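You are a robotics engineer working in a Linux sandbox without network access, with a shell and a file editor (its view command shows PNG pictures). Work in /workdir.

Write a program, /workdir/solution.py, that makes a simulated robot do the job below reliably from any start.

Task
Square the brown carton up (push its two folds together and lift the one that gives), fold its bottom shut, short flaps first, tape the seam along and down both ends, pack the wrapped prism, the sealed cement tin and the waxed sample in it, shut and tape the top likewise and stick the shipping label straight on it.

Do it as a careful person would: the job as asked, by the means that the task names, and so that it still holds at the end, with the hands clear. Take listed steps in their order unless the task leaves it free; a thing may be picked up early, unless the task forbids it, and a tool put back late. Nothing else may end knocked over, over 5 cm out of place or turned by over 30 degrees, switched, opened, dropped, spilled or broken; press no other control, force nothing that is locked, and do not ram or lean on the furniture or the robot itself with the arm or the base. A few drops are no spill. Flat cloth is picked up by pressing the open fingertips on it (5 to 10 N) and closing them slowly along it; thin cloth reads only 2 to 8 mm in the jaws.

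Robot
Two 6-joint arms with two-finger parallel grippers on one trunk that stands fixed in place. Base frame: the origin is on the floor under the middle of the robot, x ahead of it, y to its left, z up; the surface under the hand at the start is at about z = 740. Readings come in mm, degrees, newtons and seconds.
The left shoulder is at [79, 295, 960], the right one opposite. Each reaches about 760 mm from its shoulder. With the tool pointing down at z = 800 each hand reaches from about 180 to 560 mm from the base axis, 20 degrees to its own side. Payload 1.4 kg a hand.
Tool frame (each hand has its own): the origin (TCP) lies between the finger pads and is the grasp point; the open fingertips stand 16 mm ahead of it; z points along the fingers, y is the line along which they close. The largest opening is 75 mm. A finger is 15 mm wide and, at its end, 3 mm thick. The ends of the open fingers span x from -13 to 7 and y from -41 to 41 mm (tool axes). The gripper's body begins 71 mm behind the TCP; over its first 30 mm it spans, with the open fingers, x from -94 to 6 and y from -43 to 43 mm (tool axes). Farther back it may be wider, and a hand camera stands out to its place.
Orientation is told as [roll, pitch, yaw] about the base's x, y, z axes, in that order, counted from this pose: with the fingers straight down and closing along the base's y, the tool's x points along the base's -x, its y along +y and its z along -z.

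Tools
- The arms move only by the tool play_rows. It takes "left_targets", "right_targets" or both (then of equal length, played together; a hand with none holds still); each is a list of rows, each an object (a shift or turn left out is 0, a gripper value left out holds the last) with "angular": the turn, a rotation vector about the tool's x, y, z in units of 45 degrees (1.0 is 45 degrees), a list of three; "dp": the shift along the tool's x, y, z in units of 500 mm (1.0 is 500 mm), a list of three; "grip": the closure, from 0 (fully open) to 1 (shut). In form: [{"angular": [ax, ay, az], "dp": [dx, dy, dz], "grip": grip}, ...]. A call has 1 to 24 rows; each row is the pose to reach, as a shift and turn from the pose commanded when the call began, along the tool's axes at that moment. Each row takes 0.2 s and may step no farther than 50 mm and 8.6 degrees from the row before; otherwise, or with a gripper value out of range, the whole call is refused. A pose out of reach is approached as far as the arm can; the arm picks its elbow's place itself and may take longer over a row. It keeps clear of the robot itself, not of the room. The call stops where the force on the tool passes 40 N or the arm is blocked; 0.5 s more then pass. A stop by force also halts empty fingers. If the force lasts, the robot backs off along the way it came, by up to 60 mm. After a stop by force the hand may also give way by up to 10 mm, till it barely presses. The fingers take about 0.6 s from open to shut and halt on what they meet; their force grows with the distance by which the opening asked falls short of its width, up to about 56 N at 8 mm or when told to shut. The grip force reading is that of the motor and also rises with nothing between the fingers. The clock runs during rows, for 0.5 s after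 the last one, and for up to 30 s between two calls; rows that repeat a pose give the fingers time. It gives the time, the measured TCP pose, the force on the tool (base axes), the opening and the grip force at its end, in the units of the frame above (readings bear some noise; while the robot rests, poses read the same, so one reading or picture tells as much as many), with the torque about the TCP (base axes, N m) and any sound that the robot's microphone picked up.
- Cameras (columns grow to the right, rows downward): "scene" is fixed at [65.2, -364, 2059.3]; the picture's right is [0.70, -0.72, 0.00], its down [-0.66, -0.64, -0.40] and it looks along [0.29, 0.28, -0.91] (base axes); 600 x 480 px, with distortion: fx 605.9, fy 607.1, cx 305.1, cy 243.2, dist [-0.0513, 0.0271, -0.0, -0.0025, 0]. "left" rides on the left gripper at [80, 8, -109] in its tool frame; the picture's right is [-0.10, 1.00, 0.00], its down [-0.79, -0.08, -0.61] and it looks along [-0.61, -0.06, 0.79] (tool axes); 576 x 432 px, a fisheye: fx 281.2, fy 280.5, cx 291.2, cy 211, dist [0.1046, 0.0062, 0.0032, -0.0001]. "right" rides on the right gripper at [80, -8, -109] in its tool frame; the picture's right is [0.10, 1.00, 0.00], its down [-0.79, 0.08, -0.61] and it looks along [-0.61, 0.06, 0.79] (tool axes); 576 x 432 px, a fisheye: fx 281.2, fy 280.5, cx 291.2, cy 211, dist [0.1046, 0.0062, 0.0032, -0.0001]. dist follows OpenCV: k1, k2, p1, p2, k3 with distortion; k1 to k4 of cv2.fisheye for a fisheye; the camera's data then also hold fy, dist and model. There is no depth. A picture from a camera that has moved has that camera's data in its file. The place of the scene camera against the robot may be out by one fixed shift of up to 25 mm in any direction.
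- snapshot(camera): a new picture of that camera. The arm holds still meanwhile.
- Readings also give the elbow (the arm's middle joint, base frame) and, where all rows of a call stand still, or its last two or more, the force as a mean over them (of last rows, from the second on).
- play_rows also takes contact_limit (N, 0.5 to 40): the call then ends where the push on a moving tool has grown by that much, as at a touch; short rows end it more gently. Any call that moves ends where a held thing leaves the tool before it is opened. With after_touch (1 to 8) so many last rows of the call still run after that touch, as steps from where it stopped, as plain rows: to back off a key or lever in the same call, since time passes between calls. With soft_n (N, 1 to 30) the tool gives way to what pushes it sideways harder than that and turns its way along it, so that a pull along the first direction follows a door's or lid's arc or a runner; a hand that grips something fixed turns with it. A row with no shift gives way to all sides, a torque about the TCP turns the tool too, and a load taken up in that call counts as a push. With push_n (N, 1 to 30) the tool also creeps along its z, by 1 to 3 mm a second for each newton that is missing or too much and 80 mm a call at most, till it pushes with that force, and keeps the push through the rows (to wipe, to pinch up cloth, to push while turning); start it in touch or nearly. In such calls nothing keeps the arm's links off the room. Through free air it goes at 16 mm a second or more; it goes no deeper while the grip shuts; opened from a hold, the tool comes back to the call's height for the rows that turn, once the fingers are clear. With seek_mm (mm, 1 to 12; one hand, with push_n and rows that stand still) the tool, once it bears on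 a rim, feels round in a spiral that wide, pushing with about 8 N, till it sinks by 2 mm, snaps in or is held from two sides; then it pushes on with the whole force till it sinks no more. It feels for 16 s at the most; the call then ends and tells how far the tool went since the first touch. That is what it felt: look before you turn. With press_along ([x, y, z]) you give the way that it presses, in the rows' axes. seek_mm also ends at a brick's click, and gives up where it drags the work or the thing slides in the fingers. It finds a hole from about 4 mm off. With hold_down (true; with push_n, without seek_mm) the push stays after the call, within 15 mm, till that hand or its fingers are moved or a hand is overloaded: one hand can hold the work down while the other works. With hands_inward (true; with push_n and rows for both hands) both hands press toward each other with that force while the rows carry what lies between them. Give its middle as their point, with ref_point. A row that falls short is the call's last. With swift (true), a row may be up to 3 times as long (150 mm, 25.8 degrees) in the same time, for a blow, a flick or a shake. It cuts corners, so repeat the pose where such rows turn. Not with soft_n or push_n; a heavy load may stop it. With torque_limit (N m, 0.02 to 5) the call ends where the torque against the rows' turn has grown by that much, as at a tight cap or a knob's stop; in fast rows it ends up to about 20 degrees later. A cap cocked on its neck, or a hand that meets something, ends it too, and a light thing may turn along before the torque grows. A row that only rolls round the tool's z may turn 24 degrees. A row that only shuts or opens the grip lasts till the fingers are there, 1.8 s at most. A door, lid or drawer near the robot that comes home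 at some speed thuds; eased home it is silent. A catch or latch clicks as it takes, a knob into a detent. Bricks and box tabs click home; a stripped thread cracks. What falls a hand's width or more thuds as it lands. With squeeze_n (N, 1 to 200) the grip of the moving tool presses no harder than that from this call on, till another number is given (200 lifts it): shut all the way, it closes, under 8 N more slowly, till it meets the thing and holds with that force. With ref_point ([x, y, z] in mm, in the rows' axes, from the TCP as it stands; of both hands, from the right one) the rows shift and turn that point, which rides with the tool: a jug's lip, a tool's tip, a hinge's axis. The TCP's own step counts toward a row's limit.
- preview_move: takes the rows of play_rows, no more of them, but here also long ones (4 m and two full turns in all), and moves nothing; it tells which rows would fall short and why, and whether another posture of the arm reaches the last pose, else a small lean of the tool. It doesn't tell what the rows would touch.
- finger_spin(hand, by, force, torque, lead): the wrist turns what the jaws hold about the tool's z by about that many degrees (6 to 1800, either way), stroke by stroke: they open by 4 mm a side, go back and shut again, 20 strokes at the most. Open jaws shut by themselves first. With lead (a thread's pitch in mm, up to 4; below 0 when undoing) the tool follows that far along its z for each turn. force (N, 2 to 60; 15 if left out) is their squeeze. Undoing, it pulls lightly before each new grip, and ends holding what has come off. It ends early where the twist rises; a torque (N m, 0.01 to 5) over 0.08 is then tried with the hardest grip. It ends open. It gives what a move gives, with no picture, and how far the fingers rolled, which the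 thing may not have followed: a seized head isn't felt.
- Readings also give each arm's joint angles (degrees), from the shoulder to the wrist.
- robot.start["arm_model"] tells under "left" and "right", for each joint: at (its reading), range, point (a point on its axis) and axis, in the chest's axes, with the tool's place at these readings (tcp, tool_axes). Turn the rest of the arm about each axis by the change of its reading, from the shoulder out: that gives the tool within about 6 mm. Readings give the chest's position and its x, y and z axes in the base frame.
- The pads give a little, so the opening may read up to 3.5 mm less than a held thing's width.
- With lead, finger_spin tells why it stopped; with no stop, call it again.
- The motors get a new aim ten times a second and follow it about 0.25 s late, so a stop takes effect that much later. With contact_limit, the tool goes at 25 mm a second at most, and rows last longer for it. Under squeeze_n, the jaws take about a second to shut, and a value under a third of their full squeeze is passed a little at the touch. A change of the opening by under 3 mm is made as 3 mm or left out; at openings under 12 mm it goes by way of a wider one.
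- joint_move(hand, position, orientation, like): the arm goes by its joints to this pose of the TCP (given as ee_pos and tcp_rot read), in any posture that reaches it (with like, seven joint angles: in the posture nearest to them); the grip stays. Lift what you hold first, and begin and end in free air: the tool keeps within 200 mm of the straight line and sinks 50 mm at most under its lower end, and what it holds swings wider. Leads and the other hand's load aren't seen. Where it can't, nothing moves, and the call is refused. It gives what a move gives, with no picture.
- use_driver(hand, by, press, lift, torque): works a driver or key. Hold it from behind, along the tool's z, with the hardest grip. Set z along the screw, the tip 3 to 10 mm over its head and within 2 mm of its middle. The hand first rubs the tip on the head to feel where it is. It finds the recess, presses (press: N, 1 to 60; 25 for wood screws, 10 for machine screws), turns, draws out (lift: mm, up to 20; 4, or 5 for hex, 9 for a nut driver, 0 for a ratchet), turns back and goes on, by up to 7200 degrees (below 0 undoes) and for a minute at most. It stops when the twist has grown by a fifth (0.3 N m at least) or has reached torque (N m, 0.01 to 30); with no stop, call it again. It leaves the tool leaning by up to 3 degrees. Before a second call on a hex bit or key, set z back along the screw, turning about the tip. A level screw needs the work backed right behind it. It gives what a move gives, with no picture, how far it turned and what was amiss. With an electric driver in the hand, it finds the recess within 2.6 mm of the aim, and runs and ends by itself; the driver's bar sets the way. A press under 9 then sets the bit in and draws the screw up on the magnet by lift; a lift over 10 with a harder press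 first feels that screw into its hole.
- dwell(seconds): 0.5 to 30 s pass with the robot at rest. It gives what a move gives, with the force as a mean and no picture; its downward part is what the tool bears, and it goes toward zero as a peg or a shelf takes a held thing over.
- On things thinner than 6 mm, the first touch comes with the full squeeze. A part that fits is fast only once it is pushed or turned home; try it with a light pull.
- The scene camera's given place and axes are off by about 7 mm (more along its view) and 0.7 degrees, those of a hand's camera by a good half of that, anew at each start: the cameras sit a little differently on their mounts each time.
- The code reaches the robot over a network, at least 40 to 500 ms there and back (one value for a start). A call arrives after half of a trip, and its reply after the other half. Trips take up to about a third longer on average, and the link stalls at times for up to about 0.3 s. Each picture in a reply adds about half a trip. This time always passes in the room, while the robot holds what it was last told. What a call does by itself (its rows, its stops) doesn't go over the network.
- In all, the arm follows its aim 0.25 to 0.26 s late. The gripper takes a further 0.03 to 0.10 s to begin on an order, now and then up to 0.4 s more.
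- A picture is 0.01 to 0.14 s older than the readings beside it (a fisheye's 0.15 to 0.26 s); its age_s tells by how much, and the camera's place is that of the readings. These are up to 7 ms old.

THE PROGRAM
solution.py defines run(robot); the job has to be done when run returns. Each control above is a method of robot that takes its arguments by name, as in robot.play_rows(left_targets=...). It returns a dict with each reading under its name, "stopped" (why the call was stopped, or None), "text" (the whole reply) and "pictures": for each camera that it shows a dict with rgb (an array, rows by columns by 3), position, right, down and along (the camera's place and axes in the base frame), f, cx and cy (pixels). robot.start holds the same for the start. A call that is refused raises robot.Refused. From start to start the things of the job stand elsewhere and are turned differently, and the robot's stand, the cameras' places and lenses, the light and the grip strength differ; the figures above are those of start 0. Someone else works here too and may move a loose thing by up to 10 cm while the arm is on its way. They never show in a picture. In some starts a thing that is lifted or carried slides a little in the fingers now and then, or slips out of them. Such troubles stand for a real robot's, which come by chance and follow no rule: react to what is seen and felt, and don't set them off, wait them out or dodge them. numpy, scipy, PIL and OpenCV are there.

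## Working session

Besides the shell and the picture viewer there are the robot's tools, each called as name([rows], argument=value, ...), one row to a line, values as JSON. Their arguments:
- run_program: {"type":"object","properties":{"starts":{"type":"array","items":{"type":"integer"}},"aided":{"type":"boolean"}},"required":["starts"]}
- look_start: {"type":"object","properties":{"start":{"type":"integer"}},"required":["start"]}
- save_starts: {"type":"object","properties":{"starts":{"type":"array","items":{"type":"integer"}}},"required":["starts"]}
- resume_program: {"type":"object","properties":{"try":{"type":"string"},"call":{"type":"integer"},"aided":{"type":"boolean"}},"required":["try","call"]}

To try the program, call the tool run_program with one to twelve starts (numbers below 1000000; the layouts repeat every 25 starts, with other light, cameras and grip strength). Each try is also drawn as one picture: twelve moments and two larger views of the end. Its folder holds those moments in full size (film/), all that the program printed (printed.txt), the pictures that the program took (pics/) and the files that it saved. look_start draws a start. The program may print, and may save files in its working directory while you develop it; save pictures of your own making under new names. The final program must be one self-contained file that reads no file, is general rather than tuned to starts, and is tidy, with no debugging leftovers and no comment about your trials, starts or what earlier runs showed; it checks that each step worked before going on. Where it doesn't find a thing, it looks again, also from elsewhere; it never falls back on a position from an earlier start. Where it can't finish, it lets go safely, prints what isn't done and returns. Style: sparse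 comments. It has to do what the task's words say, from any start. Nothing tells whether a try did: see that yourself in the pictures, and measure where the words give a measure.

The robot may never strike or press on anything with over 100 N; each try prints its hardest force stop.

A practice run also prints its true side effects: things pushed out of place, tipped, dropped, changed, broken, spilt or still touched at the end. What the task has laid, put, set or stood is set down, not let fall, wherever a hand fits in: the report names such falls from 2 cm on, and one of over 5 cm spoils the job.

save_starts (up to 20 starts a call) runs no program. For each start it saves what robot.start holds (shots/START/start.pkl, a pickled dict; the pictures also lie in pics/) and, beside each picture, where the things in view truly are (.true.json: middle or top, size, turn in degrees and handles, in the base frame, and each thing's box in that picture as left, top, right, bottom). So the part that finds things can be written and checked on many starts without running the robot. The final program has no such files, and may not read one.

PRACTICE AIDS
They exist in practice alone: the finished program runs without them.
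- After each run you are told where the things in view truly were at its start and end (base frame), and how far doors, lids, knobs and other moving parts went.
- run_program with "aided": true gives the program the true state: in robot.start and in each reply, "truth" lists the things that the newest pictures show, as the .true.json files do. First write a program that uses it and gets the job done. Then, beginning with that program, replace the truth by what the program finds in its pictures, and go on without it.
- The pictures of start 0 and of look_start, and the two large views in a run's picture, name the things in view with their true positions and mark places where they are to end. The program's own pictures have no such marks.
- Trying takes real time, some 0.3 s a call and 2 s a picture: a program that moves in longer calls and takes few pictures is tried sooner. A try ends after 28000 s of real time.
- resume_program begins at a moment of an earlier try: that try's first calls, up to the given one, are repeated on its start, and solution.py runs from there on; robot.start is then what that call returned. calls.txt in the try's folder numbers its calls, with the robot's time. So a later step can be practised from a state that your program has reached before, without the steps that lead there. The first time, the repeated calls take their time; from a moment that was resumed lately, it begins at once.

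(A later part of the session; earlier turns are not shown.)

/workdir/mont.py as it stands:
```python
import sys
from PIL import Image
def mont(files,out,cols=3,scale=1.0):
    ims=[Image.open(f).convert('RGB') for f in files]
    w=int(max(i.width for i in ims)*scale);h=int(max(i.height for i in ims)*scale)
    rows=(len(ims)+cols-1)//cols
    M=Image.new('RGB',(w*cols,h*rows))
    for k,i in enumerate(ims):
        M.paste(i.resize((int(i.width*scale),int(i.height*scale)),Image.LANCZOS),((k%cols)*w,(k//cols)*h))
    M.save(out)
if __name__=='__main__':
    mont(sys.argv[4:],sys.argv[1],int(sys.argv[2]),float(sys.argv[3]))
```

View /workdir/v/a.png

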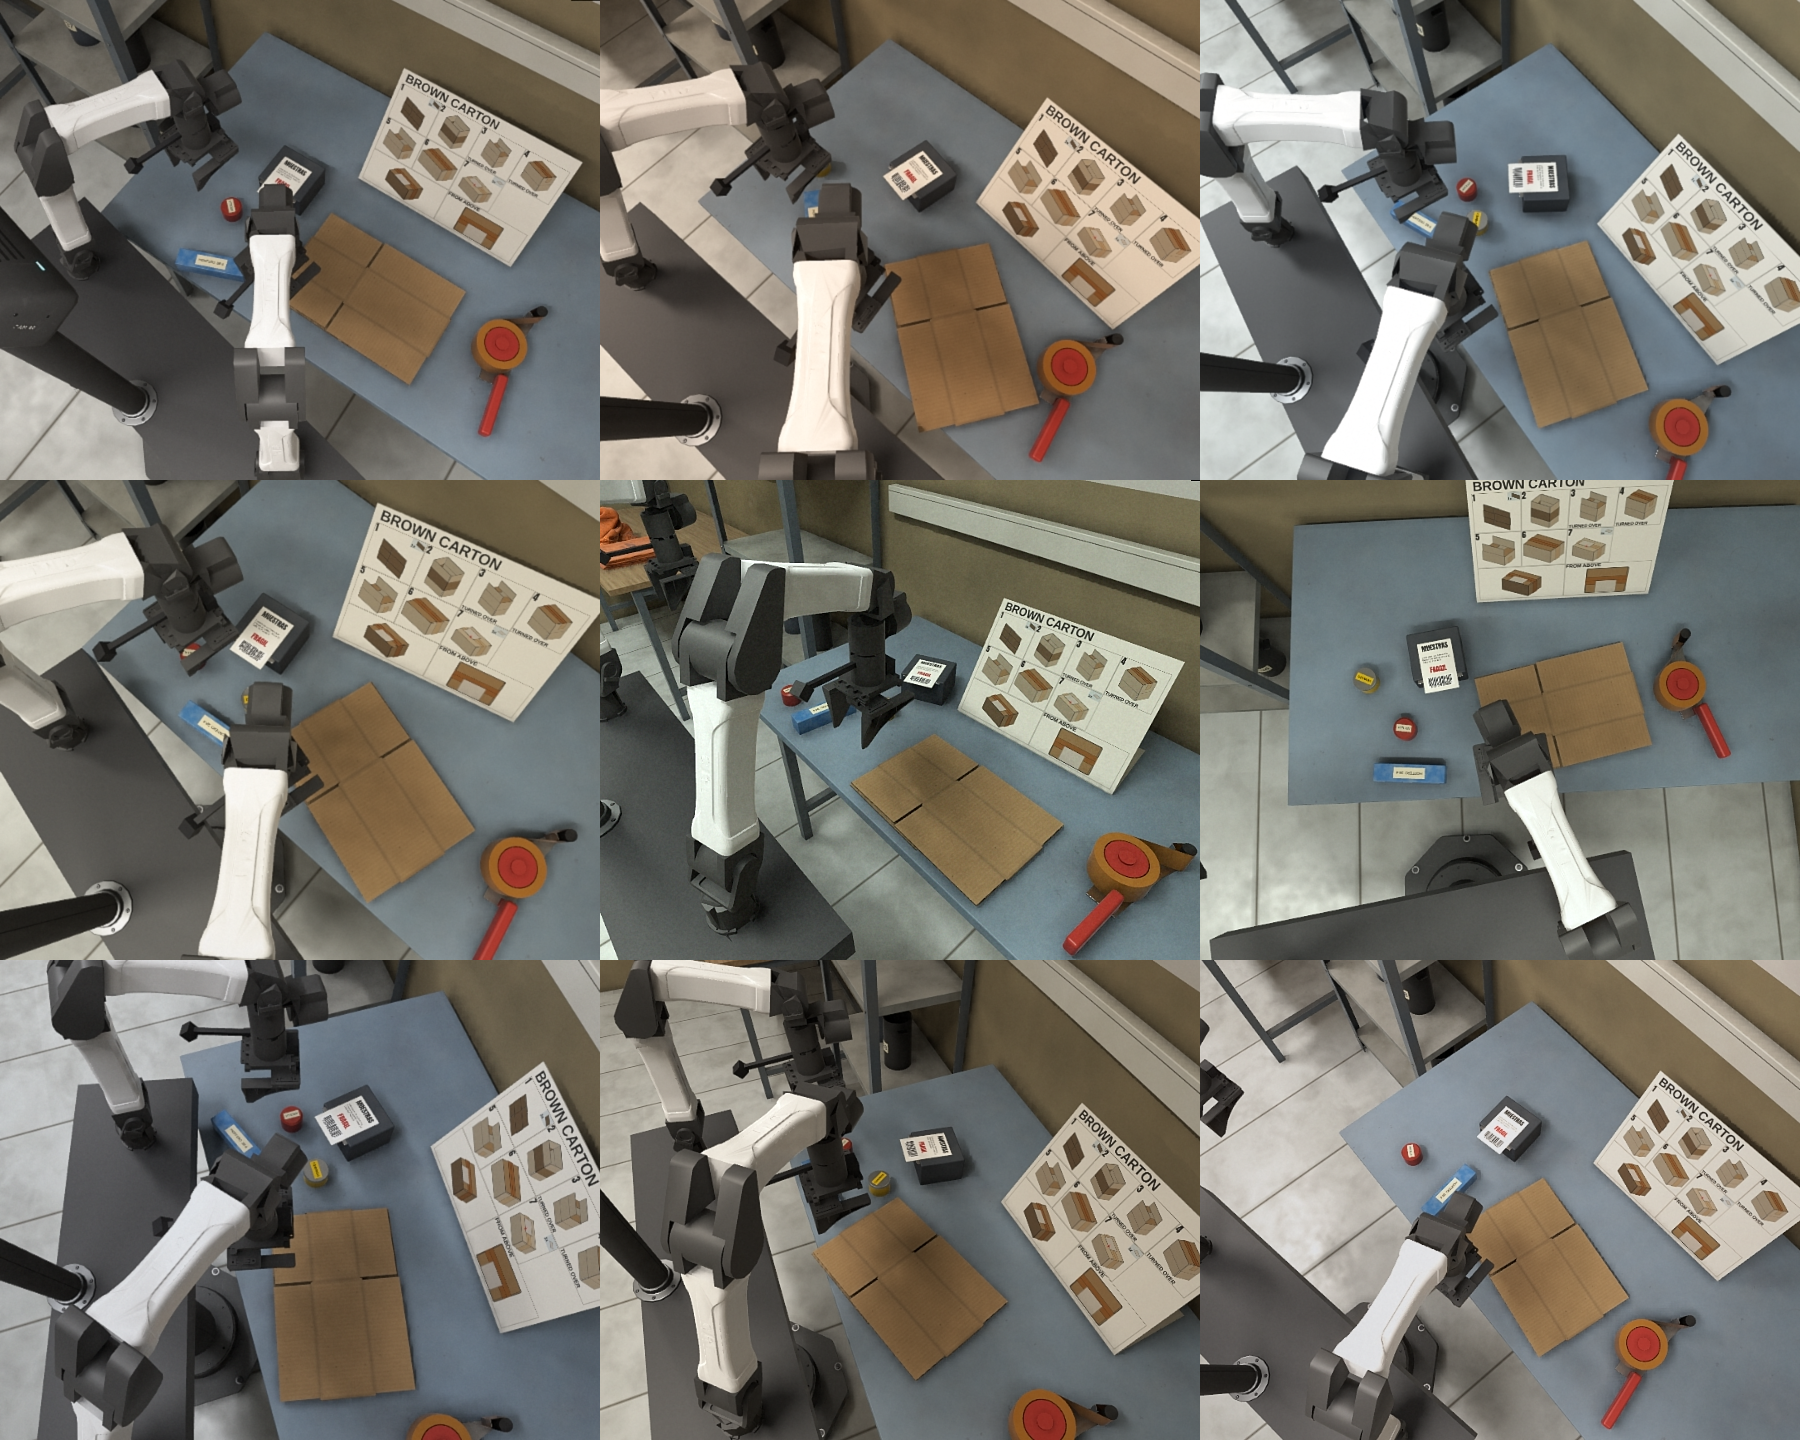

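View /workdir/v/b.png

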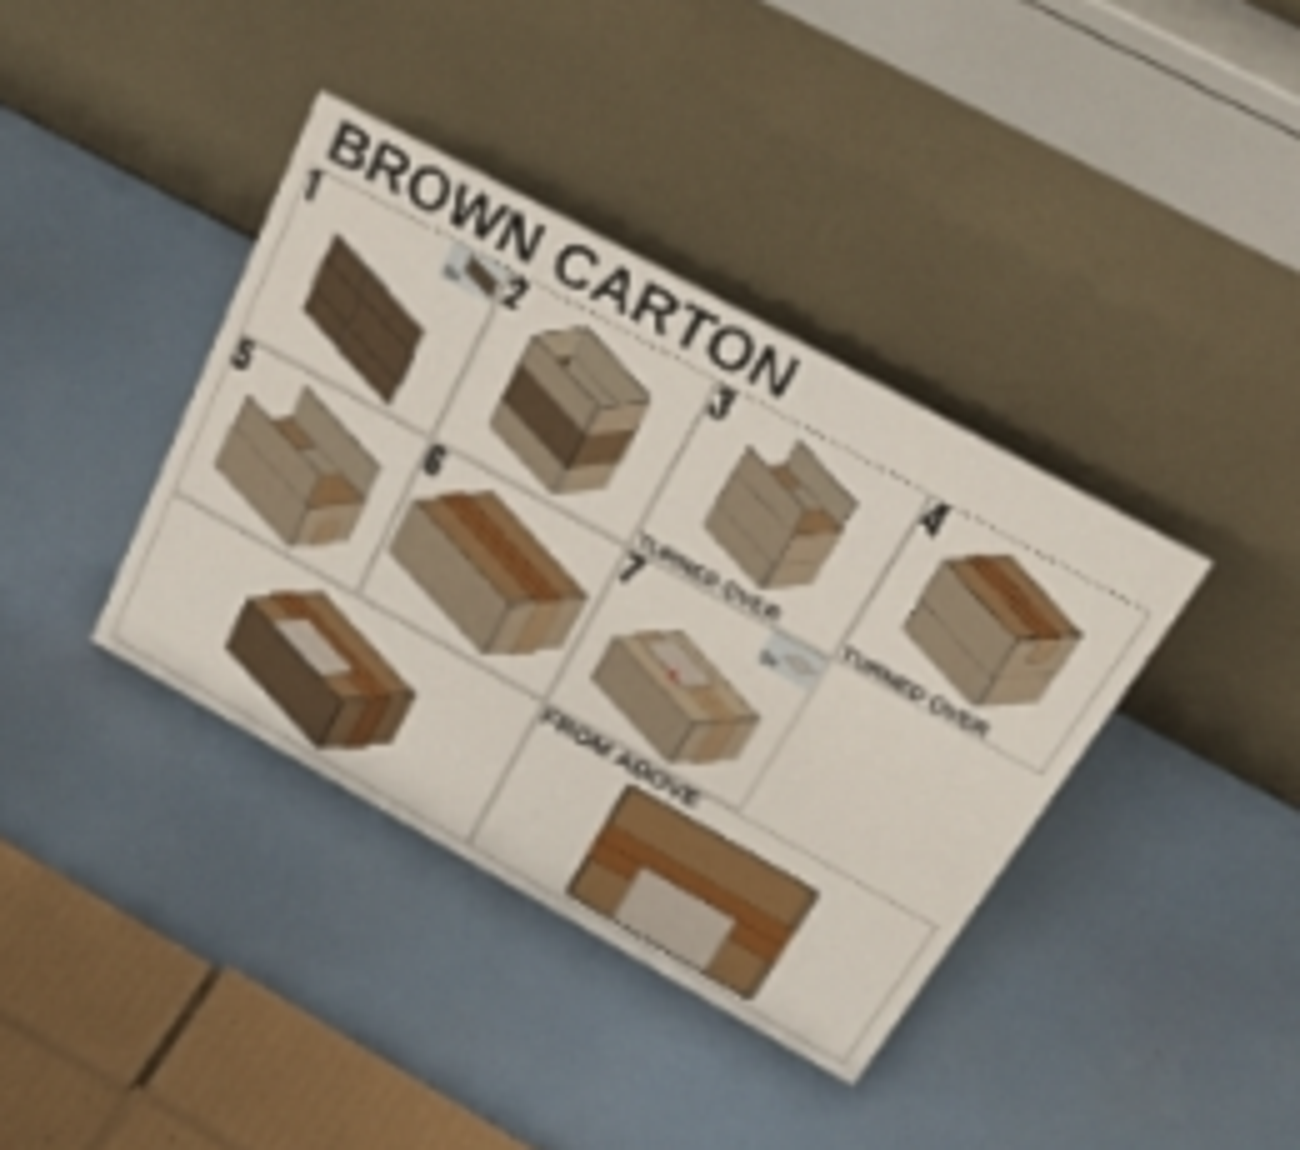

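```bash
cd /workdir; python3 mont.py v/a.png 4 0.8 $(for i in $(seq 9 24); do echo shots/$i/pics/000_scene.png; done); python3 -c "
from PIL import Image
i=Image.open('shots/4/pics/000_scene.png').crop((430,330,600,480)).resize((1190,1050),Image.BICUBIC); i.save('v/b.png')
"; cat shots/10/pics/000_*.true.json | tr '{' '\n' | grep -i gun
```

```text
"name": "red tape gun", "centre": [559.0, -514.0, 769.0], "size": [307.0, 125.0, 58.0], "yaw": 12.0, "tilt": 0, "foot_top_z": [740.0, 798.0], "handles": [[471.0, -551.0, 769.0]], "box": [-76, 220, 34, 327]}]}
"name": "red tape gun", "centre": [559.0, -514.0, 769.0], "size": [307.0, 125.0, 58.0], "yaw": 12.0, "tilt": 0, "foot_top_z": [740.0, 798.0], "handles": [[471.0, -551.0, 769.0]], "box": [2, 116, 123, 296]}]}
"name": "red tape gun", "centre": [559.0, -514.0, 769.0], "size": [307.0, 125.0, 58.0], "yaw": 12.0, "tilt": 0, "foot_top_z": [740.0, 798.0], "handles": [[471.0, -551.0, 769.0]], "box": [290, 78, 368, 137]}]}
```

View /workdir/v/a.png

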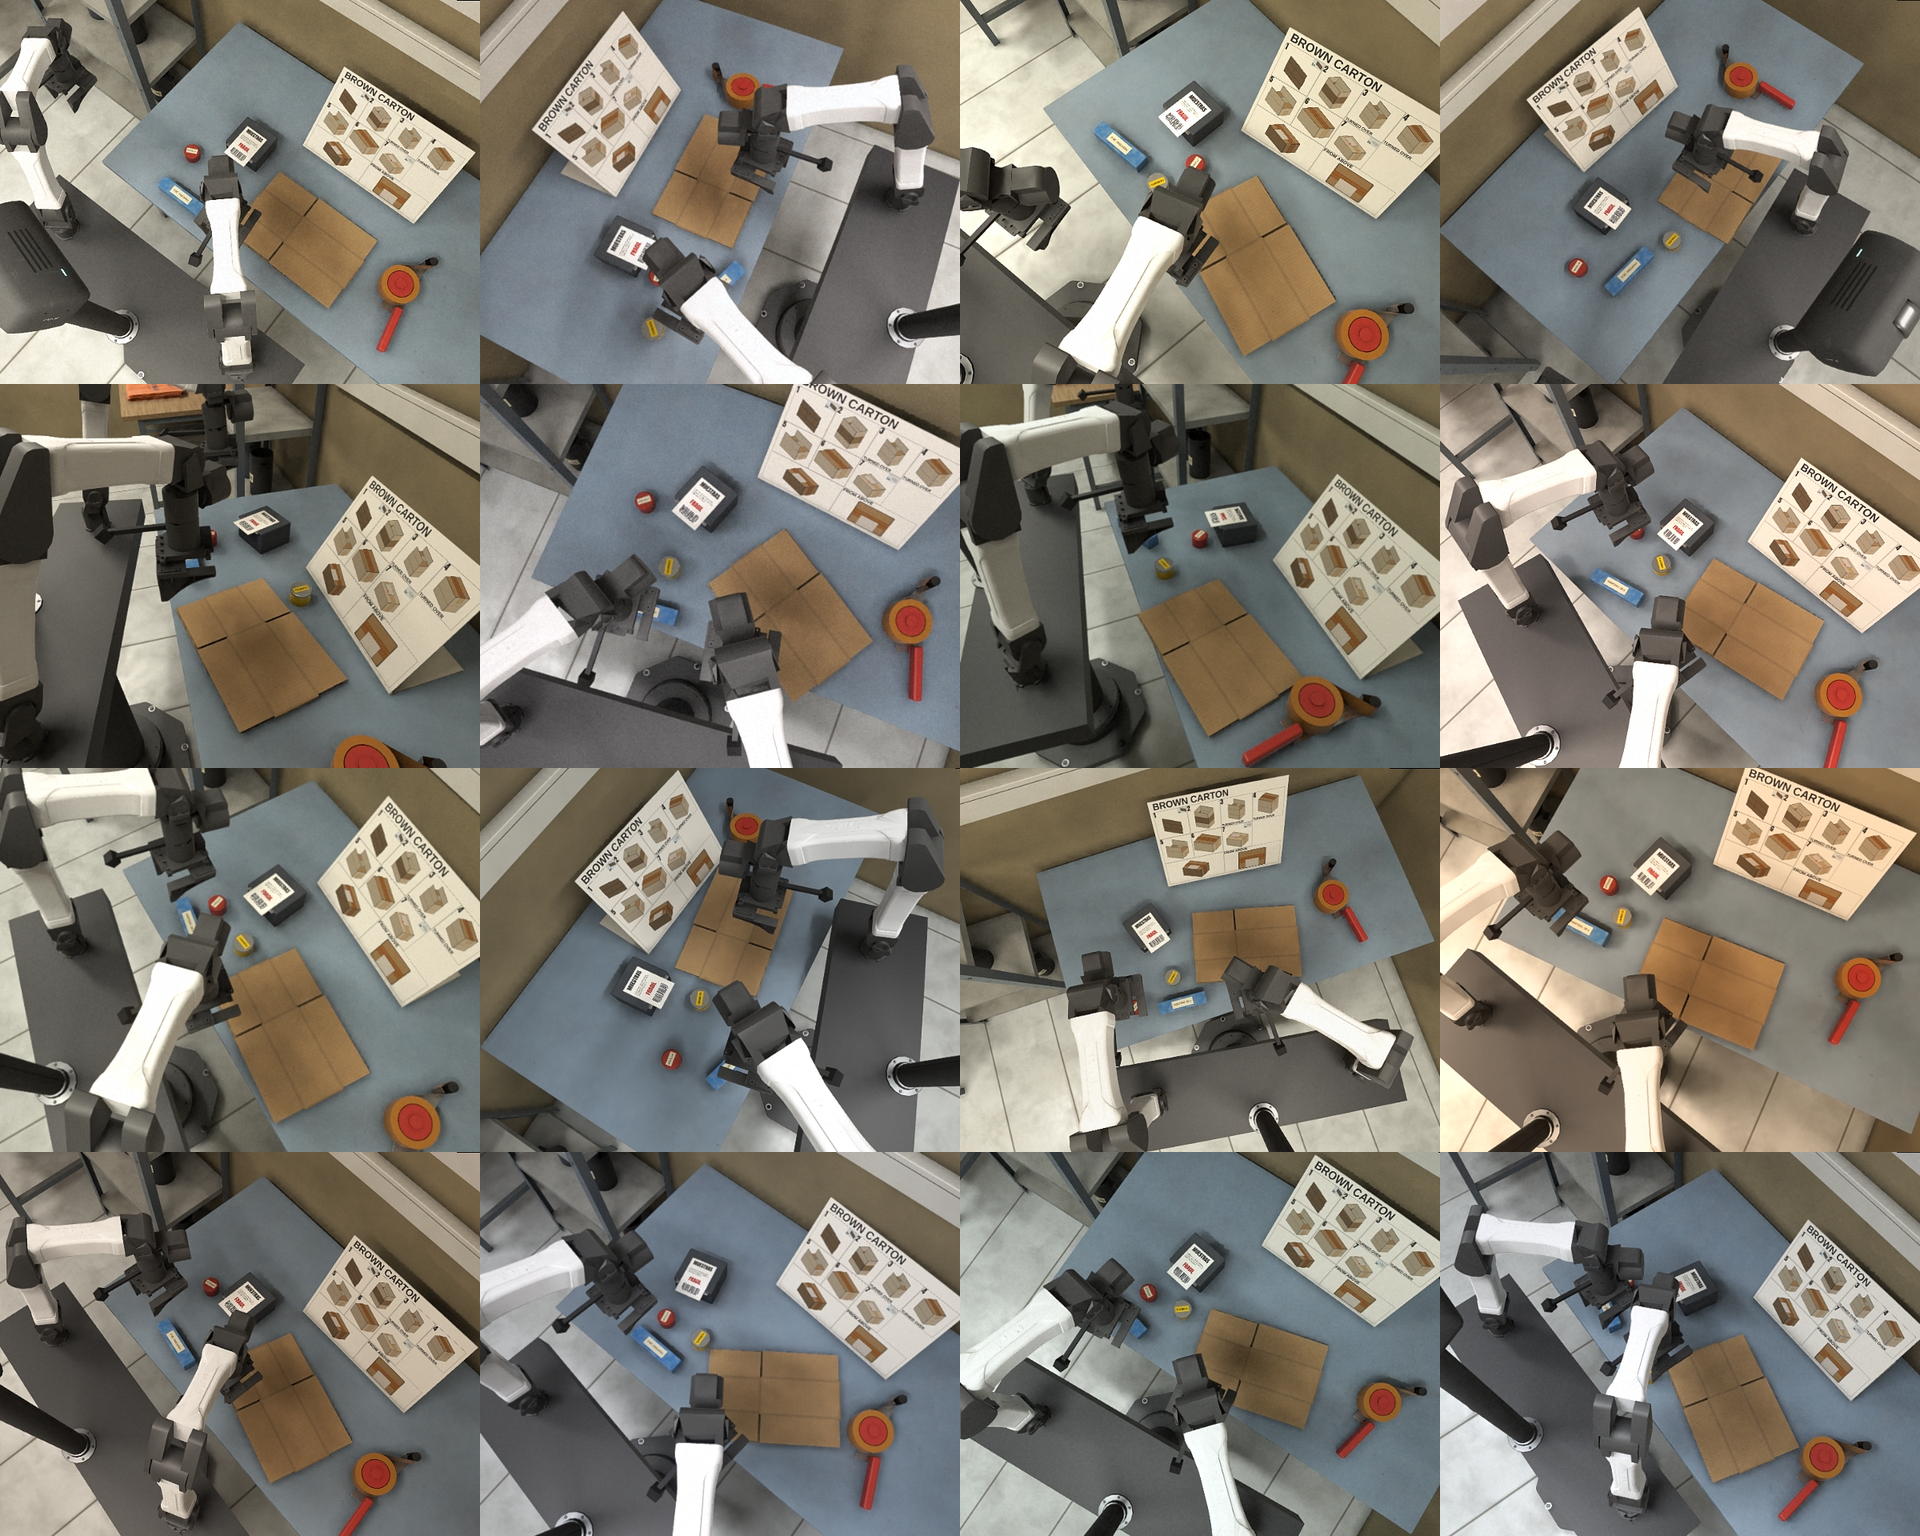

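View /workdir/v/b.png

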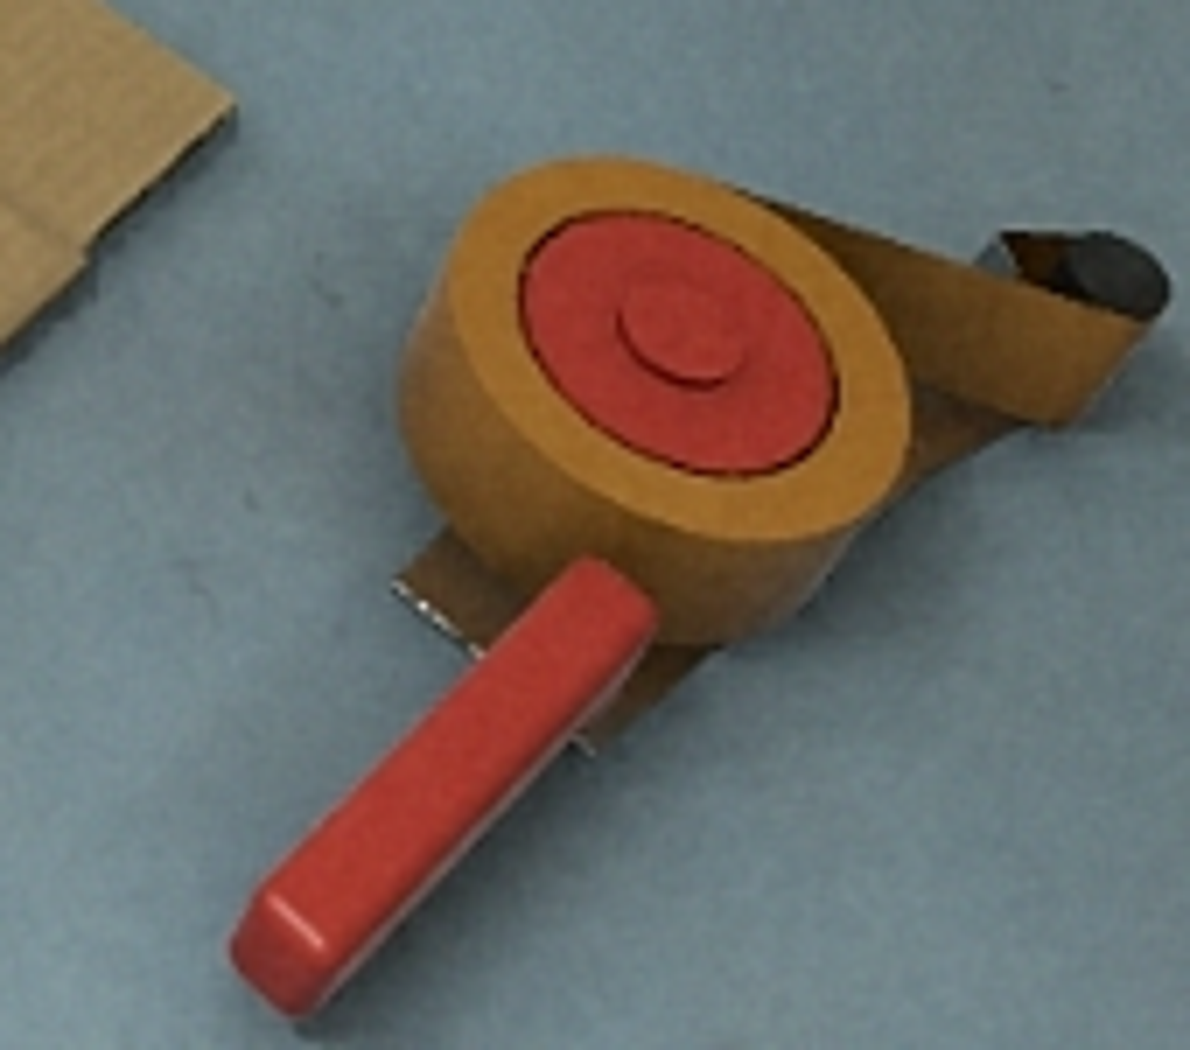

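```bash
cd /workdir
python3 - <<'E'
import pickle,numpy as np
np.set_printoptions(precision=1,suppress=True,linewidth=150)
for s in range(25):
    d=pickle.load(open(f'/workdir/shots/{s}/start.pkl','rb'))
    p=d['pictures']['scene']
    print(s,d['left_ee_pos'],d['left_tcp_rot'],d['right_ee_pos'],d['right_tcp_rot'],d['chest position'],p['position'],round(p['f']),d['pictures']['left']['f'], d['arm_model']['left']['point'][0])
E
cat > solution.py <<'E'
import time, numpy as np
def run(robot):
    print([a for a in dir(robot) if not a.startswith('_')])
    print(robot.start.keys())
    t=time.time()
    r=robot.play_rows(right_targets=[{"dp":[0,-0.08*k,0]} for k in range(1,9)])
    print(time.time()-t, r.keys(), r['pictures'].keys()); print(r['text'])
    print(r.get('truth'))
    t=time.time()
    r=robot.dwell(seconds=1); print(time.time()-t, r['text'], r.get('truth'))
    r=robot.preview_move(right_targets=[{"dp":[-0.8,0,0]}]); print(r)
    t=time.time()
    r=robot.snapshot(camera='scene'); print(time.time()-t,r.keys(), r['text'])
    t=time.time()
    r=robot.joint_move(hand='right',position=[400,-430,900],orientation=[0,0,0]); print(time.time()-t,r['text'])
    r=robot.snapshot(camera='right')
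    r=robot.play_rows(right_targets=[{"dp":[0,0,0.04*k]} for k in range(1,10)],contact_limit=5); print(r['text'])
    r=robot.play_rows(right_targets=[{"dp":[0,0,-0.04*k]} for k in range(1,4)]); print(r['text'])
E
```

```text
0 [325.9, 231.3, 997.5] [0.7, -1.1, -0.5] [268.6, -55.3, 979.9] [0.1, -1.0, 1.1] [0.1, -0.1, 960.0] [  65.2 -364.  2059.3] 606 281.2 [60.0, 300.0, -40.9]
1 [358.2, 168.7, 953.6] [-0.1, -0.5, -0.6] [249.3, -102.8, 1017.3] [1.6, 0.2, 1.1] [-0.0, 0.0, 959.9] [ 181.2 -296.9 1732.7] 453 281.2 [60.0, 300.0, -40.9]
2 [300.1, 147.4, 986.9] [-0.3, -0.7, -0.7] [257.1, -93.8, 1018.0] [0.1, -0.7, 1.1] [-0.1, -0.1, 959.9] [ 288.2 -281.1 1774.6] 446 281.2 [60.0, 300.0, -40.9]
3 [299.6, 258.9, 953.1] [-0.5, -0.8, -0.5] [271.9, -12.2, 953.7] [0.3, -0.6, 1.2] [0.1, -0.1, 959.9] [ 269.3 -129.2 1736.2] 497 281.2 [60.0, 300.0, -40.9]
4 [278.3, 437.6, 1006.3] [0.2, 0.9, 0.6] [347.5, -190.2, 953.8] [0.2, -0.7, 0.6] [0.2, 0.0, 960.1] [  17.6 -664.  1435.7] 434 281.2 [60.0, 300.0, -40.9]
5 [295.2, 403.1, 973.2] [-0.5, 1.8, 0.9] [324.1, -227.3, 993.0] [0.5, -0.5, 0.5] [0.0, -0.3, 959.9] [ 306.7 -204.8 1876.4] 496 281.2 [60.0, 300.0, -40.9]
6 [292.0, 353.6, 952.4] [0.0, -0.6, -1.2] [268.0, 40.5, 956.4] [0.5, -0.4, 1.3] [-0.0, 0.2, 960.1] [ 356.2 -189.3 1721.1] 485 281.2 [60.0, 300.0, -40.9]
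7 [315.0, 239.8, 978.3] [-0.1, -0.5, -0.7] [267.8, -25.7, 953.9] [1.2, 0.2, 1.1] [-0.1, -0.0, 960.1] [ 239.1 -553.1 1646.6] 460 281.2 [60.0, 300.0, -40.9]
8 [286.3, 418.6, 987.6] [-0.6, 1.4, 0.6] [336.5, -205.2, 953.4] [0.9, -0.2, 0.6] [0.2, -0.1, 960.1] [ 319.3 -399.2 1851. ] 466 281.2 [60.0, 300.0, -40.9]
9 [325.6, 522.9, 955.8] [0.4, -1.1, 1.0] [260.3, -86.7, 1016.9] [0.2, -1.0, 1.0] [0.1, -0.3, 959.9] [  62.6 -320.6 2158.3] 606 281.2 [60.0, 300.0, -40.9]
10 [357.7, 175.7, 954.7] [0.9, -1.2, -0.5] [358.8, -165.0, 954.6] [1.4, -0.6, 0.8] [0.2, 0.2, 959.8] [ 302.1  246.3 1747.2] 471 281.2 [60.0, 300.0, -40.9]
11 [271.3, 43.3, 953.6] [0.4, -1.0, -1.1] [371.0, -214.6, 954.3] [0.9, -0.6, 0.3] [0.2, -0.1, 959.9] [ 352.1 -352.4 1724.8] 497 281.2 [60.0, 300.0, -40.9]
12 [296.6, 403.8, 951.7] [0.4, 1.7, 0.7] [316.9, -238.8, 997.3] [-0.2, -0.3, 0.6] [-0.1, -0.0, 959.9] [ 147.3  191.2 2135.8] 606 281.2 [60.0, 300.0, -40.9]
13 [360.6, 362.6, 953.5] [0.8, -0.6, -1.4] [271.3, -38.3, 953.0] [0.2, -1.0, 1.2] [-0.1, 0.0, 960.0] [ 366.8 -585.6 1439. ] 468 281.2 [60.0, 300.0, -40.9]
14 [324.3, 89.9, 953.6] [0.0, -0.8, -0.3] [296.8, -150.3, 1020.1] [1.3, -0.1, 0.9] [0.0, 0.0, 959.9] [ 353.  -126.3 1767. ] 498 281.2 [60.0, 300.0, -40.9]
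15 [335.9, 510.8, 953.5] [1.6, -0.4, 0.9] [301.6, -126.5, 1003.9] [0.1, 1.4, 0.9] [0.0, -0.1, 959.9] [ 308.6 -736.9 1506.2] 456 281.2 [60.0, 300.0, -40.9]
16 [344.4, 339.0, 953.9] [-0.2, -1.0, -1.4] [271.4, -15.8, 953.9] [-0.1, -0.8, 1.1] [-0.0, 0.2, 960.1] [ 300.5 -112.7 1780.9] 458 281.2 [60.0, 300.0, -40.9]
17 [313.9, 289.9, 982.8] [-0.3, -0.4, -0.5] [268.9, 9.2, 954.9] [1.2, 0.4, 1.1] [0.2, -0.0, 960.1] [ 277.6 -212.  1687.7] 486 281.2 [60.0, 300.0, -40.9]
18 [269.1, 50.9, 998.1] [-0.9, -0.6, -0.9] [330.4, -279.8, 952.8] [0.5, -0.4, 0.2] [0.1, -0.2, 959.9] [ 326.5  143.5 1715.1] 435 281.2 [60.0, 300.0, -40.9]
19 [313.5, 314.3, 997.1] [0.3, -0.7, -1.5] [269.3, -14.2, 987.9] [1.4, 0.4, 1.1] [-0.1, 0.1, 960.0] [ 313.1  111.4 1773.2] 381 281.2 [60.0, 300.0, -40.9]
20 [339.4, 274.3, 953.8] [0.4, -1.0, -0.4] [267.5, -58.8, 953.1] [-0.3, -0.9, 1.1] [-0.2, 0.1, 960.0] [ 363.9  -91.1 1807.5] 482 281.2 [60.0, 300.0, -40.9]
21 [297.1, 152.0, 1006.6] [-1.3, 0.0, -0.4] [308.3, -122.7, 954.0] [0.8, -0.1, 1.0] [0.1, -0.1, 959.9] [ 159.9 -409.3 2073.4] 606 281.2 [60.0, 300.0, -40.9]
22 [333.6, 282.6, 952.5] [0.3, -0.8, -0.2] [268.8, -60.9, 953.2] [-0.1, -1.3, 1.1] [0.2, 0.0, 960.1] [ 318.3  -98.5 1734.5] 454 281.2 [60.0, 300.0, -40.9]
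23 [326.2, 225.4, 953.0] [-0.2, -0.7, -0.5] [270.3, -51.3, 953.1] [-0.2, -1.2, 0.9] [-0.1, -0.0, 960.1] [ 364.1  -44.4 1787.3] 438 281.2 [60.0, 300.0, -40.9]
24 [256.0, 84.3, 1016.9] [-1.6, 0.2, -1.1] [264.3, -83.9, 1012.2] [0.0, -1.5, 0.5] [0.0, -0.1, 960.0] [  87.6 -459.7 2042.2] 606 281.2 [60.0, 300.0, -40.9]
```

run_program(starts=[0], aided=true)

```text
start 0: the program ran to its end; ended at 15 s after 8 calls; force stops 0; side effects: none; picture: runs/003_start0/film.png
truly, at the start (base frame, mm): brown carton middle [457.0, -84.0, 742.0], turned -80.0 degrees; wrapped prism middle [268.0, 143.0, 760.0], turned -57.0 degrees; brown carton inside top [414.0, -92.0, 818.0], turned -80.0 degrees; sealed cement tin middle [394.0, 126.0, 760.0], turned 29.0 degrees; waxed sample middle [397.0, 215.0, 760.0], turned 58.0 degrees; shipping label middle [517.0, 155.0, 815.0], turned -80.0 degrees; brown carton left bottom flap middle [368.0, -64.0, 748.0], turned to 0.0 degrees (shut 90.0, open 0.0); brown carton front bottom flap middle [370.0, -99.0, 742.0], turned to 0.0 degrees (shut 90.0, open 0.0); brown carton left wall middle [451.0, -49.0, 748.0], turned to 2.0 degrees (shut 90.0, open 0.0); label feeder middle [542.0, 160.0, 777.0], turned -80.0 degrees; brown carton back bottom flap middle [396.0, -247.0, 751.0], turned to 0.0 degrees (shut 90.0, open 0.0); brown carton left top flap middle [535.0, -35.0, 748.0], turned to 0.0 degrees (shut 90.0, open 0.0); brown carton back wall middle [484.0, -232.0, 751.0], turned to 178.0 degrees (shut 90.0, open 0.0); brown carton front top flap middle [545.0, -68.0, 742.0], turned to 0.0 degrees (shut 90.0, open 0.0); brown carton back top flap middle [571.0, -216.0, 751.0], turned to 0.0 degrees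 (shut 90.0, open 0.0)
truly, at the end (base frame, mm): brown carton middle [457.0, -84.0, 742.0], turned -80.0 degrees; wrapped prism middle [268.0, 143.0, 760.0], turned -57.0 degrees; brown carton inside top [414.0, -92.0, 818.0], turned -80.0 degrees; sealed cement tin middle [394.0, 126.0, 760.0], turned 29.0 degrees; waxed sample middle [397.0, 215.0, 760.0], turned 58.0 degrees; shipping label middle [517.0, 155.0, 815.0], turned -80.0 degrees; brown carton right bottom flap middle [406.0, -281.0, 744.0], turned to -0.0 degrees (shut 90.0, open 0.0); red tape gun middle [539.0, -467.0, 769.0], turned 20.0 degrees; brown carton back bottom flap middle [396.0, -247.0, 751.0], turned to 0.0 degrees (shut 90.0, open 0.0); brown carton back wall middle [484.0, -232.0, 751.0], turned to 178.0 degrees (shut 90.0, open 0.0); brown carton back top flap middle [571.0, -216.0, 751.0], turned to 0.0 degrees (shut 90.0, open 0.0); label feeder middle [542.0, 160.0, 777.0], turned -80.0 degrees; brown carton front bottom flap middle [370.0, -99.0, 742.0], turned to 0.0 degrees (shut 90.0, open 0.0); brown carton left bottom flap middle [368.0, -64.0, 748.0], turned to 0.0 degrees (shut 90.0, open 0.0); brown carton left wall middle [451.0, -49.0, 748.0], turned to 2.0 degrees (shut 90.0, open 0.0); brown carton front top flap middle [545.0, -68.0, 742.0], turned to 0.0 degrees (shut 90.0, open 0.0)
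truly, parts that move: brown carton left bottom flap turns from 90 (shut) to 0 (open) degrees: 0 at the start, 0 to 0 on the way, 0 at the end; brown carton front bottom flap turns from 90 (shut) to 0 (open) degrees: 0 at the start, 0 to 0 on the way, 0 at the end; brown carton left wall turns from 90 (shut) to 0 (open) degrees: 2 at the start, 2 to 2 on the way, 2 at the end; brown carton back bottom flap turns from 90 (shut) to 0 (open) degrees: 0 at the start, 0 to 0 on the way, 0 at the end; brown carton left top flap turns from 90 (shut) to 0 (open) degrees: 0 at the start, 0 to 0 on the way, 0 at the end; brown carton back wall turns from 90 (shut) to 0 (open) degrees: 178 at the start, 178 to 178 on the way, 178 at the end; brown carton front top flap turns from 90 (shut) to 0 (open) degrees: 0 at the start, 0 to 0 on the way, 0 at the end; brown carton back top flap turns from 90 (shut) to 0 (open) degrees: 0 at the start, 0 to 0 on the way, 0 at the end
', 'axis': [-0.17, 0.98, -0.03], 'pivot': [497.0, -41.0, 748.0], 'now': 0.0, 'shut_open': [90.0, 0.0]}], 'pictures': {}}
0.7500276565551758 dict_keys(['stopped', 'text', 'taken', 'truth', 'pictures']) taken
1.424144983291626 clock: 5.6
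left_ee_pos: [326.1, 231.5, 997.5]
left_tcp_rot: [0.7, -1.1, -0.5]
left_force: [0.0, -0.5, 0.3]
left_moment: [0.01, -0.02, 0.0]
left_opening: 75.0
left_finger_force: 0.2
left_joint angles: [13.0, 9.2, 0.0, 90.5, 79.4, 90.9, 12.6]
left_elbow: [120.0, 285.9, 1220.9]
right_ee_pos: [388.2, -424.3, 900.1]
right_tcp_rot: [0.1, 2.3, -0.2]
right_force: [-2.4, 1.6, -1.1]
right_moment: [-0.02, 0.03, -0.04]
right_opening: 75.0
right_finger_force: 0.1
right_joint angles: [-18.2, 30.6, 0.0, 84.3, 67.3, 90.6, -18.0]
right_elbow: [207.0, -348.0, 1186.8]
chest position: [0.1, -0.1, 960.0]
chest axes: [[1.0, 0.0, 0.0], [0.0, 1.0, 0.0], [0.0, 0.0, 1.0]]
clock: 13.4
left_ee_pos: [326.1, 231.7, 997.5]
left_tcp_rot: [0.7, -1.1, -0.5]
left_force: [0.3, -1.0, -0.5]
left_moment: [0.01, -0.03, -0.01]
left_opening: 75.0
left_finger_force: 0.0
left_joint angles: [13.0, 9.2, 0.0, 90.5, 79.4, 90.9, 12.6]
left_elbow: [120.0, 285.9, 1220.9]
right_ee_pos: [404.7, -430.1, 757.1]
right_tcp_rot: [-0.9, -0.3, -0.1]
right_force: [1.2, 0.4, 4.9]
right_moment: [-0.24, -0.05, 0.0]
right_opening: 74.8
right_finger_force: 0.0
right_joint angles: [-18.2, 44.5, 0.0, 95.9, 39.0, 90.8, -18.1]
right_elbow: [255.1, -364.0, 1148.0]
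right joints allow a turn about the tool's z of: [140.0, -100.0]
chest position: [0.0, 0.0, 960.0]
chest axes: [[1.0, 0.0, 0.0001], [0.0, 1.0, -0.0001], [-0.0001, 0.0001, 1.0]]
stopped in row 9 (right hand): the force on the tool changed by as much as was asked; the commanded pose now lies on the row's line, as far along as the tool got
clock: 14.8
left_ee_pos: [326.1, 231.7, 997.5]
left_tcp_rot: [0.7, -1.1, -0.5]
left_force: [0.5, 0.4, 0.0]
left_moment: [0.02, 0.0, 0.01]
left_opening: 75.0
left_finger_force: 0.0
left_joint angles: [13.0, 9.2, 0.0, 90.5, 79.4, 90.9, 12.6]
left_elbow: [120.0, 285.9, 1220.9]
right_ee_pos: [403.9, -429.2, 803.8]
right_tcp_rot: [-0.9, -0.2, -0.1]
right_force: [-0.5, -0.2, -0.9]
right_moment: [-0.02, -0.02, 0.02]
right_opening: 75.0
right_finger_force: 0.0
right_joint angles: [-18.1, 38.9, 0.0, 93.5, 47.1, 90.8, -18.0]
right_elbow: [237.0, -357.9, 1165.1]
right joints allow a turn about the tool's z of: [140.0, -100.0]
chest position: [0.1, -0.1, 960.0]
chest axes: [[1.0, 0.0, 0.0], [0.0, 1.0, 0.0], [0.0, 0.0, 1.0]]
```

```bash
cd /workdir/runs/003_start0; ls -R . | head -50; cat calls.txt; cut -c1-600 printed.txt | head -90 | grep -v "^left_\|^chest"
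```

```text
.:
calls.txt
film
film.png
pics
printed.txt
solution.py

./film:
00_0s.png
01_0s.png
02_4s.png
03_4s.png
04_4s.png
05_4s.png
06_13s.png
07_13s.png
08_13s.png
09_13s.png
10_15s.png
11_15s.png

./pics:
000_left.json
000_left.png
000_right.json
000_right.png
000_scene.json
000_scene.png
004_scene.json
004_scene.png
006_right.json
006_right.png
1 2.2 s play_rows
2 3.9 s dwell
3 4.1 s preview_move
4 4.3 s snapshot
5 5.6 s joint_move
6 5.8 s snapshot
7 13.4 s play_rows
8 14.8 s play_rows
['Refused', 'start']
dict_keys(['stopped', 'text', 'clock', 'left_ee_pos', 'left_tcp_rot', 'left_force', 'left_moment', 'left_opening', 'left_finger_force', 'left_joint angles', 'left_elbow', 'right_ee_pos', 'right_tcp_rot', 'right_force', 'right_moment', 'right_opening', 'right_finger_force', 'right_joint angles', 'right_elbow', 'chest position', 'chest axes', 'truth', 'pictures', 'arm_model'])
1.768712043762207 dict_keys(['stopped', 'text', 'clock', 'left_ee_pos', 'left_tcp_rot', 'left_force', 'left_moment', 'left_opening', 'left_finger_force', 'left_joint angles', 'left_elbow', 'right_ee_pos', 'right_tcp_rot', 'right_force', 'right_moment', 'right_opening', 'right_finger_force', 'right_joint angles', 'right_elbow', "right joints allow a turn about the tool's z of", 'chest position', 'chest axes', 'truth', 'pictures']) dict_keys([])
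clock: 2.2
right_ee_pos: [267.3, -373.2, 979.7]
right_tcp_rot: [-0.8, 0.8, -1.3]
right_force: [-2.1, 1.3, -1.0]
right_moment: [0.02, 0.07, -0.04]
right_opening: 75.0
right_finger_force: 0.1
right_joint angles: [-15.9, -1.7, 0.0, 106.5, 75.8, 90.9, -14.6]
right_elbow: [71.9, -303.1, 1224.0]
right joints allow a turn about the tool's z of: [140.0, -100.0]
[{'name': 'brown carton', 'centre': [457.0, -84.0, 742.0], 'size': [220.0, 101.0, 4.0], 'yaw': -80.0, 'tilt': 0, 'foot_top_z': [740.0, 743.0]}, {'name': 'wrapped prism', 'centre': [268.0, 143.0, 760.0], 'size': [160.0, 40.0, 40.0], 'yaw': -57.0, 'tilt': 0, 'foot_top_z': [740.0, 780.0]}, {'name': 'brown carton inside', 'top': [414.0, -92.0, 818.0], 'size': [208.0, 138.0], 'yaw': -80.0}, {'name': 'sealed cement tin', 'centre': [394.0, 126.0, 760.0], 'size': [54.0, 54.0, 40.0], 'yaw': 29.0, 'tilt': 0, 'foot_top_z': [740.0, 780.0]}, {'name': 'waxed sample', 'centre': [397.0, 215.0, 760.0], 'size':
1.1018545627593994 clock: 3.9
right_ee_pos: [267.8, -374.2, 979.8]
right_tcp_rot: [-0.5, 0.6, 0.6]
right_force: [-1.8, 1.9, -1.1]
right_mean force: [-1.66, 0.77, -1.06]
right_moment: [-0.04, 0.03, -0.02]
right_opening: 75.0
right_finger_force: 0.1
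right_joint angles: [-15.9, -1.7, 0.0, 106.4, 75.8, 90.6, -16.6]
right_elbow: [71.9, -303.1, 1224.0]
{'stopped': None, 'text': 'right hand would fall short: row 1 (row 1: joint 4 at its end (1 is at the shoulder); short by 230.0 mm and 0.0 degrees; no clear posture reaches the last pose from here)', 'right hand would fall short': 'row 1 (row 1: joint 4 at its end (1 is at the shoulder); short by 230.0 mm and 0.0 degrees; no clear posture reaches the last pose from here)', 'truth': [{'name': 'brown carton', 'centre': [457.0, -84.0, 742.0], 'size': [220.0, 101.0, 4.0], 'yaw': -80.0, 'tilt': 0, 'foot_top_z': [740.0, 743.0]}, {'name': 'wrapped prism', 'centre': [268.0, 143.0, 760.0], 'size': [160
0.7500276565551758 dict_keys(['stopped', 'text', 'taken', 'truth', 'pictures']) taken
1.424144983291626 clock: 5.6
right_ee_pos: [388.2, -424.3, 900.1]
right_tcp_rot: [0.1, 2.3, -0.2]
right_force: [-2.4, 1.6, -1.1]
right_moment: [-0.02, 0.03, -0.04]
right_opening: 75.0
right_finger_force: 0.1
right_joint angles: [-18.2, 30.6, 0.0, 84.3, 67.3, 90.6, -18.0]
right_elbow: [207.0, -348.0, 1186.8]
clock: 13.4
right_ee_pos: [404.7, -430.1, 757.1]
right_tcp_rot: [-0.9, -0.3, -0.1]
right_force: [1.2, 0.4, 4.9]
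right_moment: [-0.24, -0.05, 0.0]
right_opening: 74.8
right_finger_force: 0.0
right_joint angles: [-18.2, 44.5, 0.0, 95.9, 39.0, 90.8, -18.1]
right_elbow: [255.1, -364.0, 1148.0]
right joints allow a turn about the tool's z of: [140.0, -100.0]
stopped in row 9 (right hand): the force on the tool changed by as much as was asked; the commanded pose now lies on the row's line, as far along as the tool got
clock: 14.8
```

View /workdir/runs/003_start0/film.png

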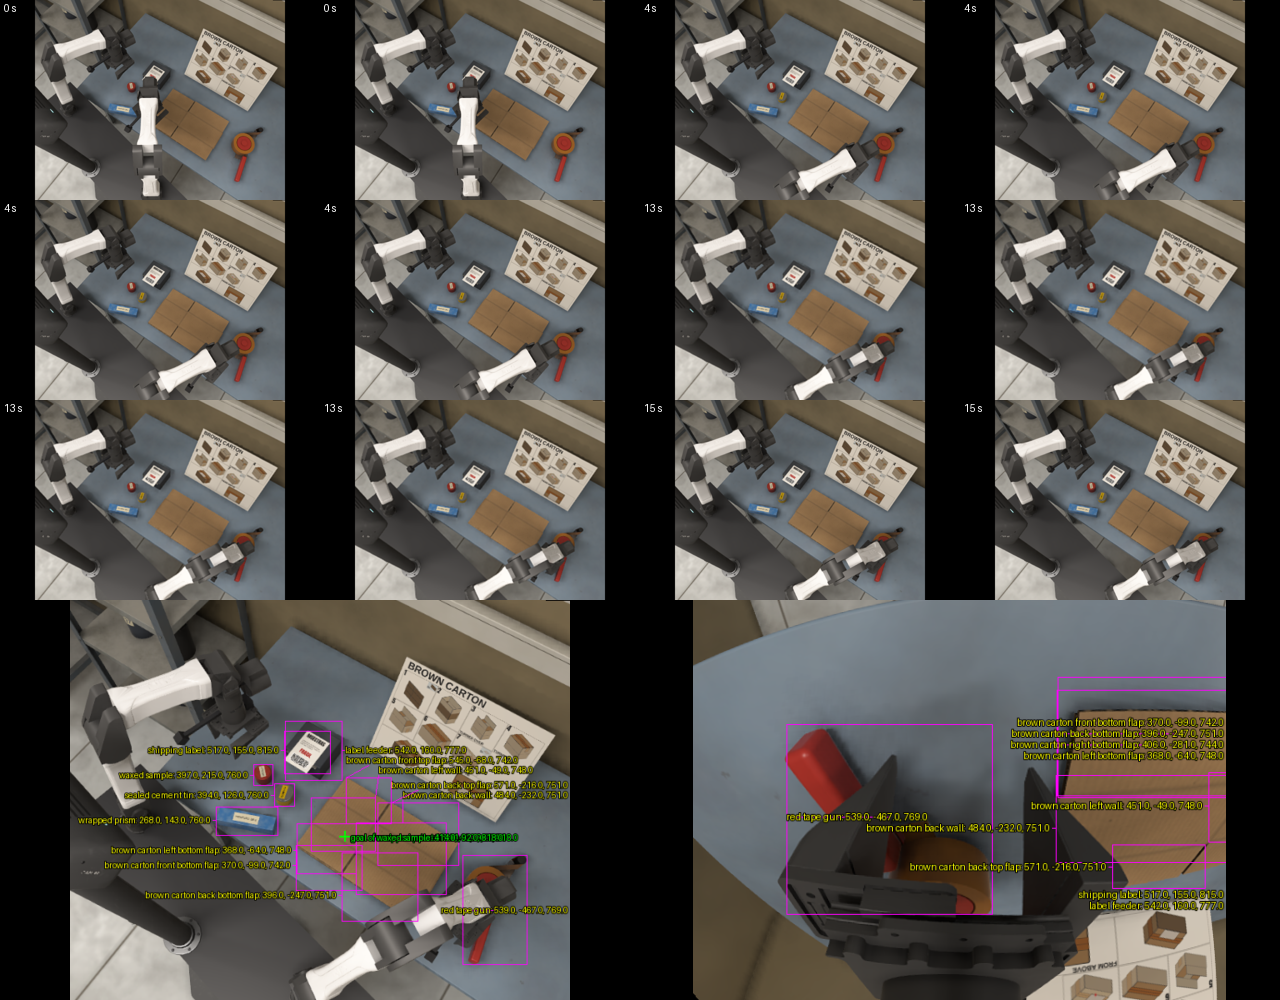

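```bash
cd /workdir; pip list 2>/dev/null | head -30; python3 - <<'E'
import pickle,numpy as np
from scipy.spatial.transform import Rotation as Ro
np.set_printoptions(precision=2,suppress=True,linewidth=150)
for s in [0,4,11]:
  d=pickle.load(open(f'/workdir/shots/{s}/start.pkl','rb'))
  for h in ['left','right']:
    m=d['arm_model'][h]
    at=np.array(m['at']); P=np.array(m['point']); A=np.array(m['axis'])
    # bring to q = [0,0,0,90,0,90,0]
    q=np.array([0,0,0,90,0,90,0.])
    T=np.eye(4); pts=[];axs=[]
    for i in range(7):
        pts.append(T[:3,:3]@P[i]+T[:3,3]); axs.append(T[:3,:3]@A[i])
        R=Ro.from_rotvec(A[i]*np.radians(q[i]-at[i])).as_matrix()
        X=np.eye(4);X[:3,:3]=R;X[:3,3]=P[i]-R@P[i]; T=T@X
    tcp=T[:3,:3]@np.array(m['tcp'])+T[:3,3]; ax=T[:3,:3]@np.array(m['tool_axes']).T
    if s==0: print(h,np.hstack([np.array(pts),np.array(axs)]))
    print(tcp,ax.T.ravel())
E
```

```text
left [[ 60.   300.   -40.9    0.     0.    -1.  ]
 [ 80.01 300.03   0.     0.     1.     0.  ]
 [ 80.01 300.03   0.     0.     0.     0.  ]
 [ 79.96 299.93 263.96   0.     1.     0.  ]
 [324.98 299.93 323.97   0.     1.    -0.  ]
 [399.   300.02 363.46   0.     0.     1.  ]
 [434.29 299.95 323.99  -1.     0.    -0.  ]]
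[565.3  299.94 280.02] [ 0. -0. -1.  0.  1. -0.  1. -0.  0.]
right [[  60.   -300.    -40.9     0.      0.      1.  ]
 [  79.94 -299.97    0.     -0.      1.      0.  ]
 [  79.94 -299.97    0.      0.      0.      0.  ]
 [  79.99 -300.01  264.02   -0.      1.      0.  ]
 [ 325.06 -299.93  324.02   -0.      1.     -0.  ]
 [ 399.02 -299.93  363.49   -0.     -0.     -1.  ]
 [ 434.37 -300.01  323.95    1.      0.     -0.  ]]
[ 565.39 -299.96  279.97] [-0. -0. -1.  0.  1. -0.  1.  0. -0.]
[565.37 300.02 279.93] [-0. -0. -1. -0.  1. -0.  1.  0. -0.]
[ 565.3  -300.01  279.99] [ 0. -0. -1.  0.  1. -0.  1.  0. -0.]
[565.32 299.88 280.12] [ 0. -0. -1.  0.  1. -0.  1. -0. -0.]
[ 565.29 -300.07  279.97] [-0. -0. -1.  0.  1. -0.  1. -0. -0.]
```

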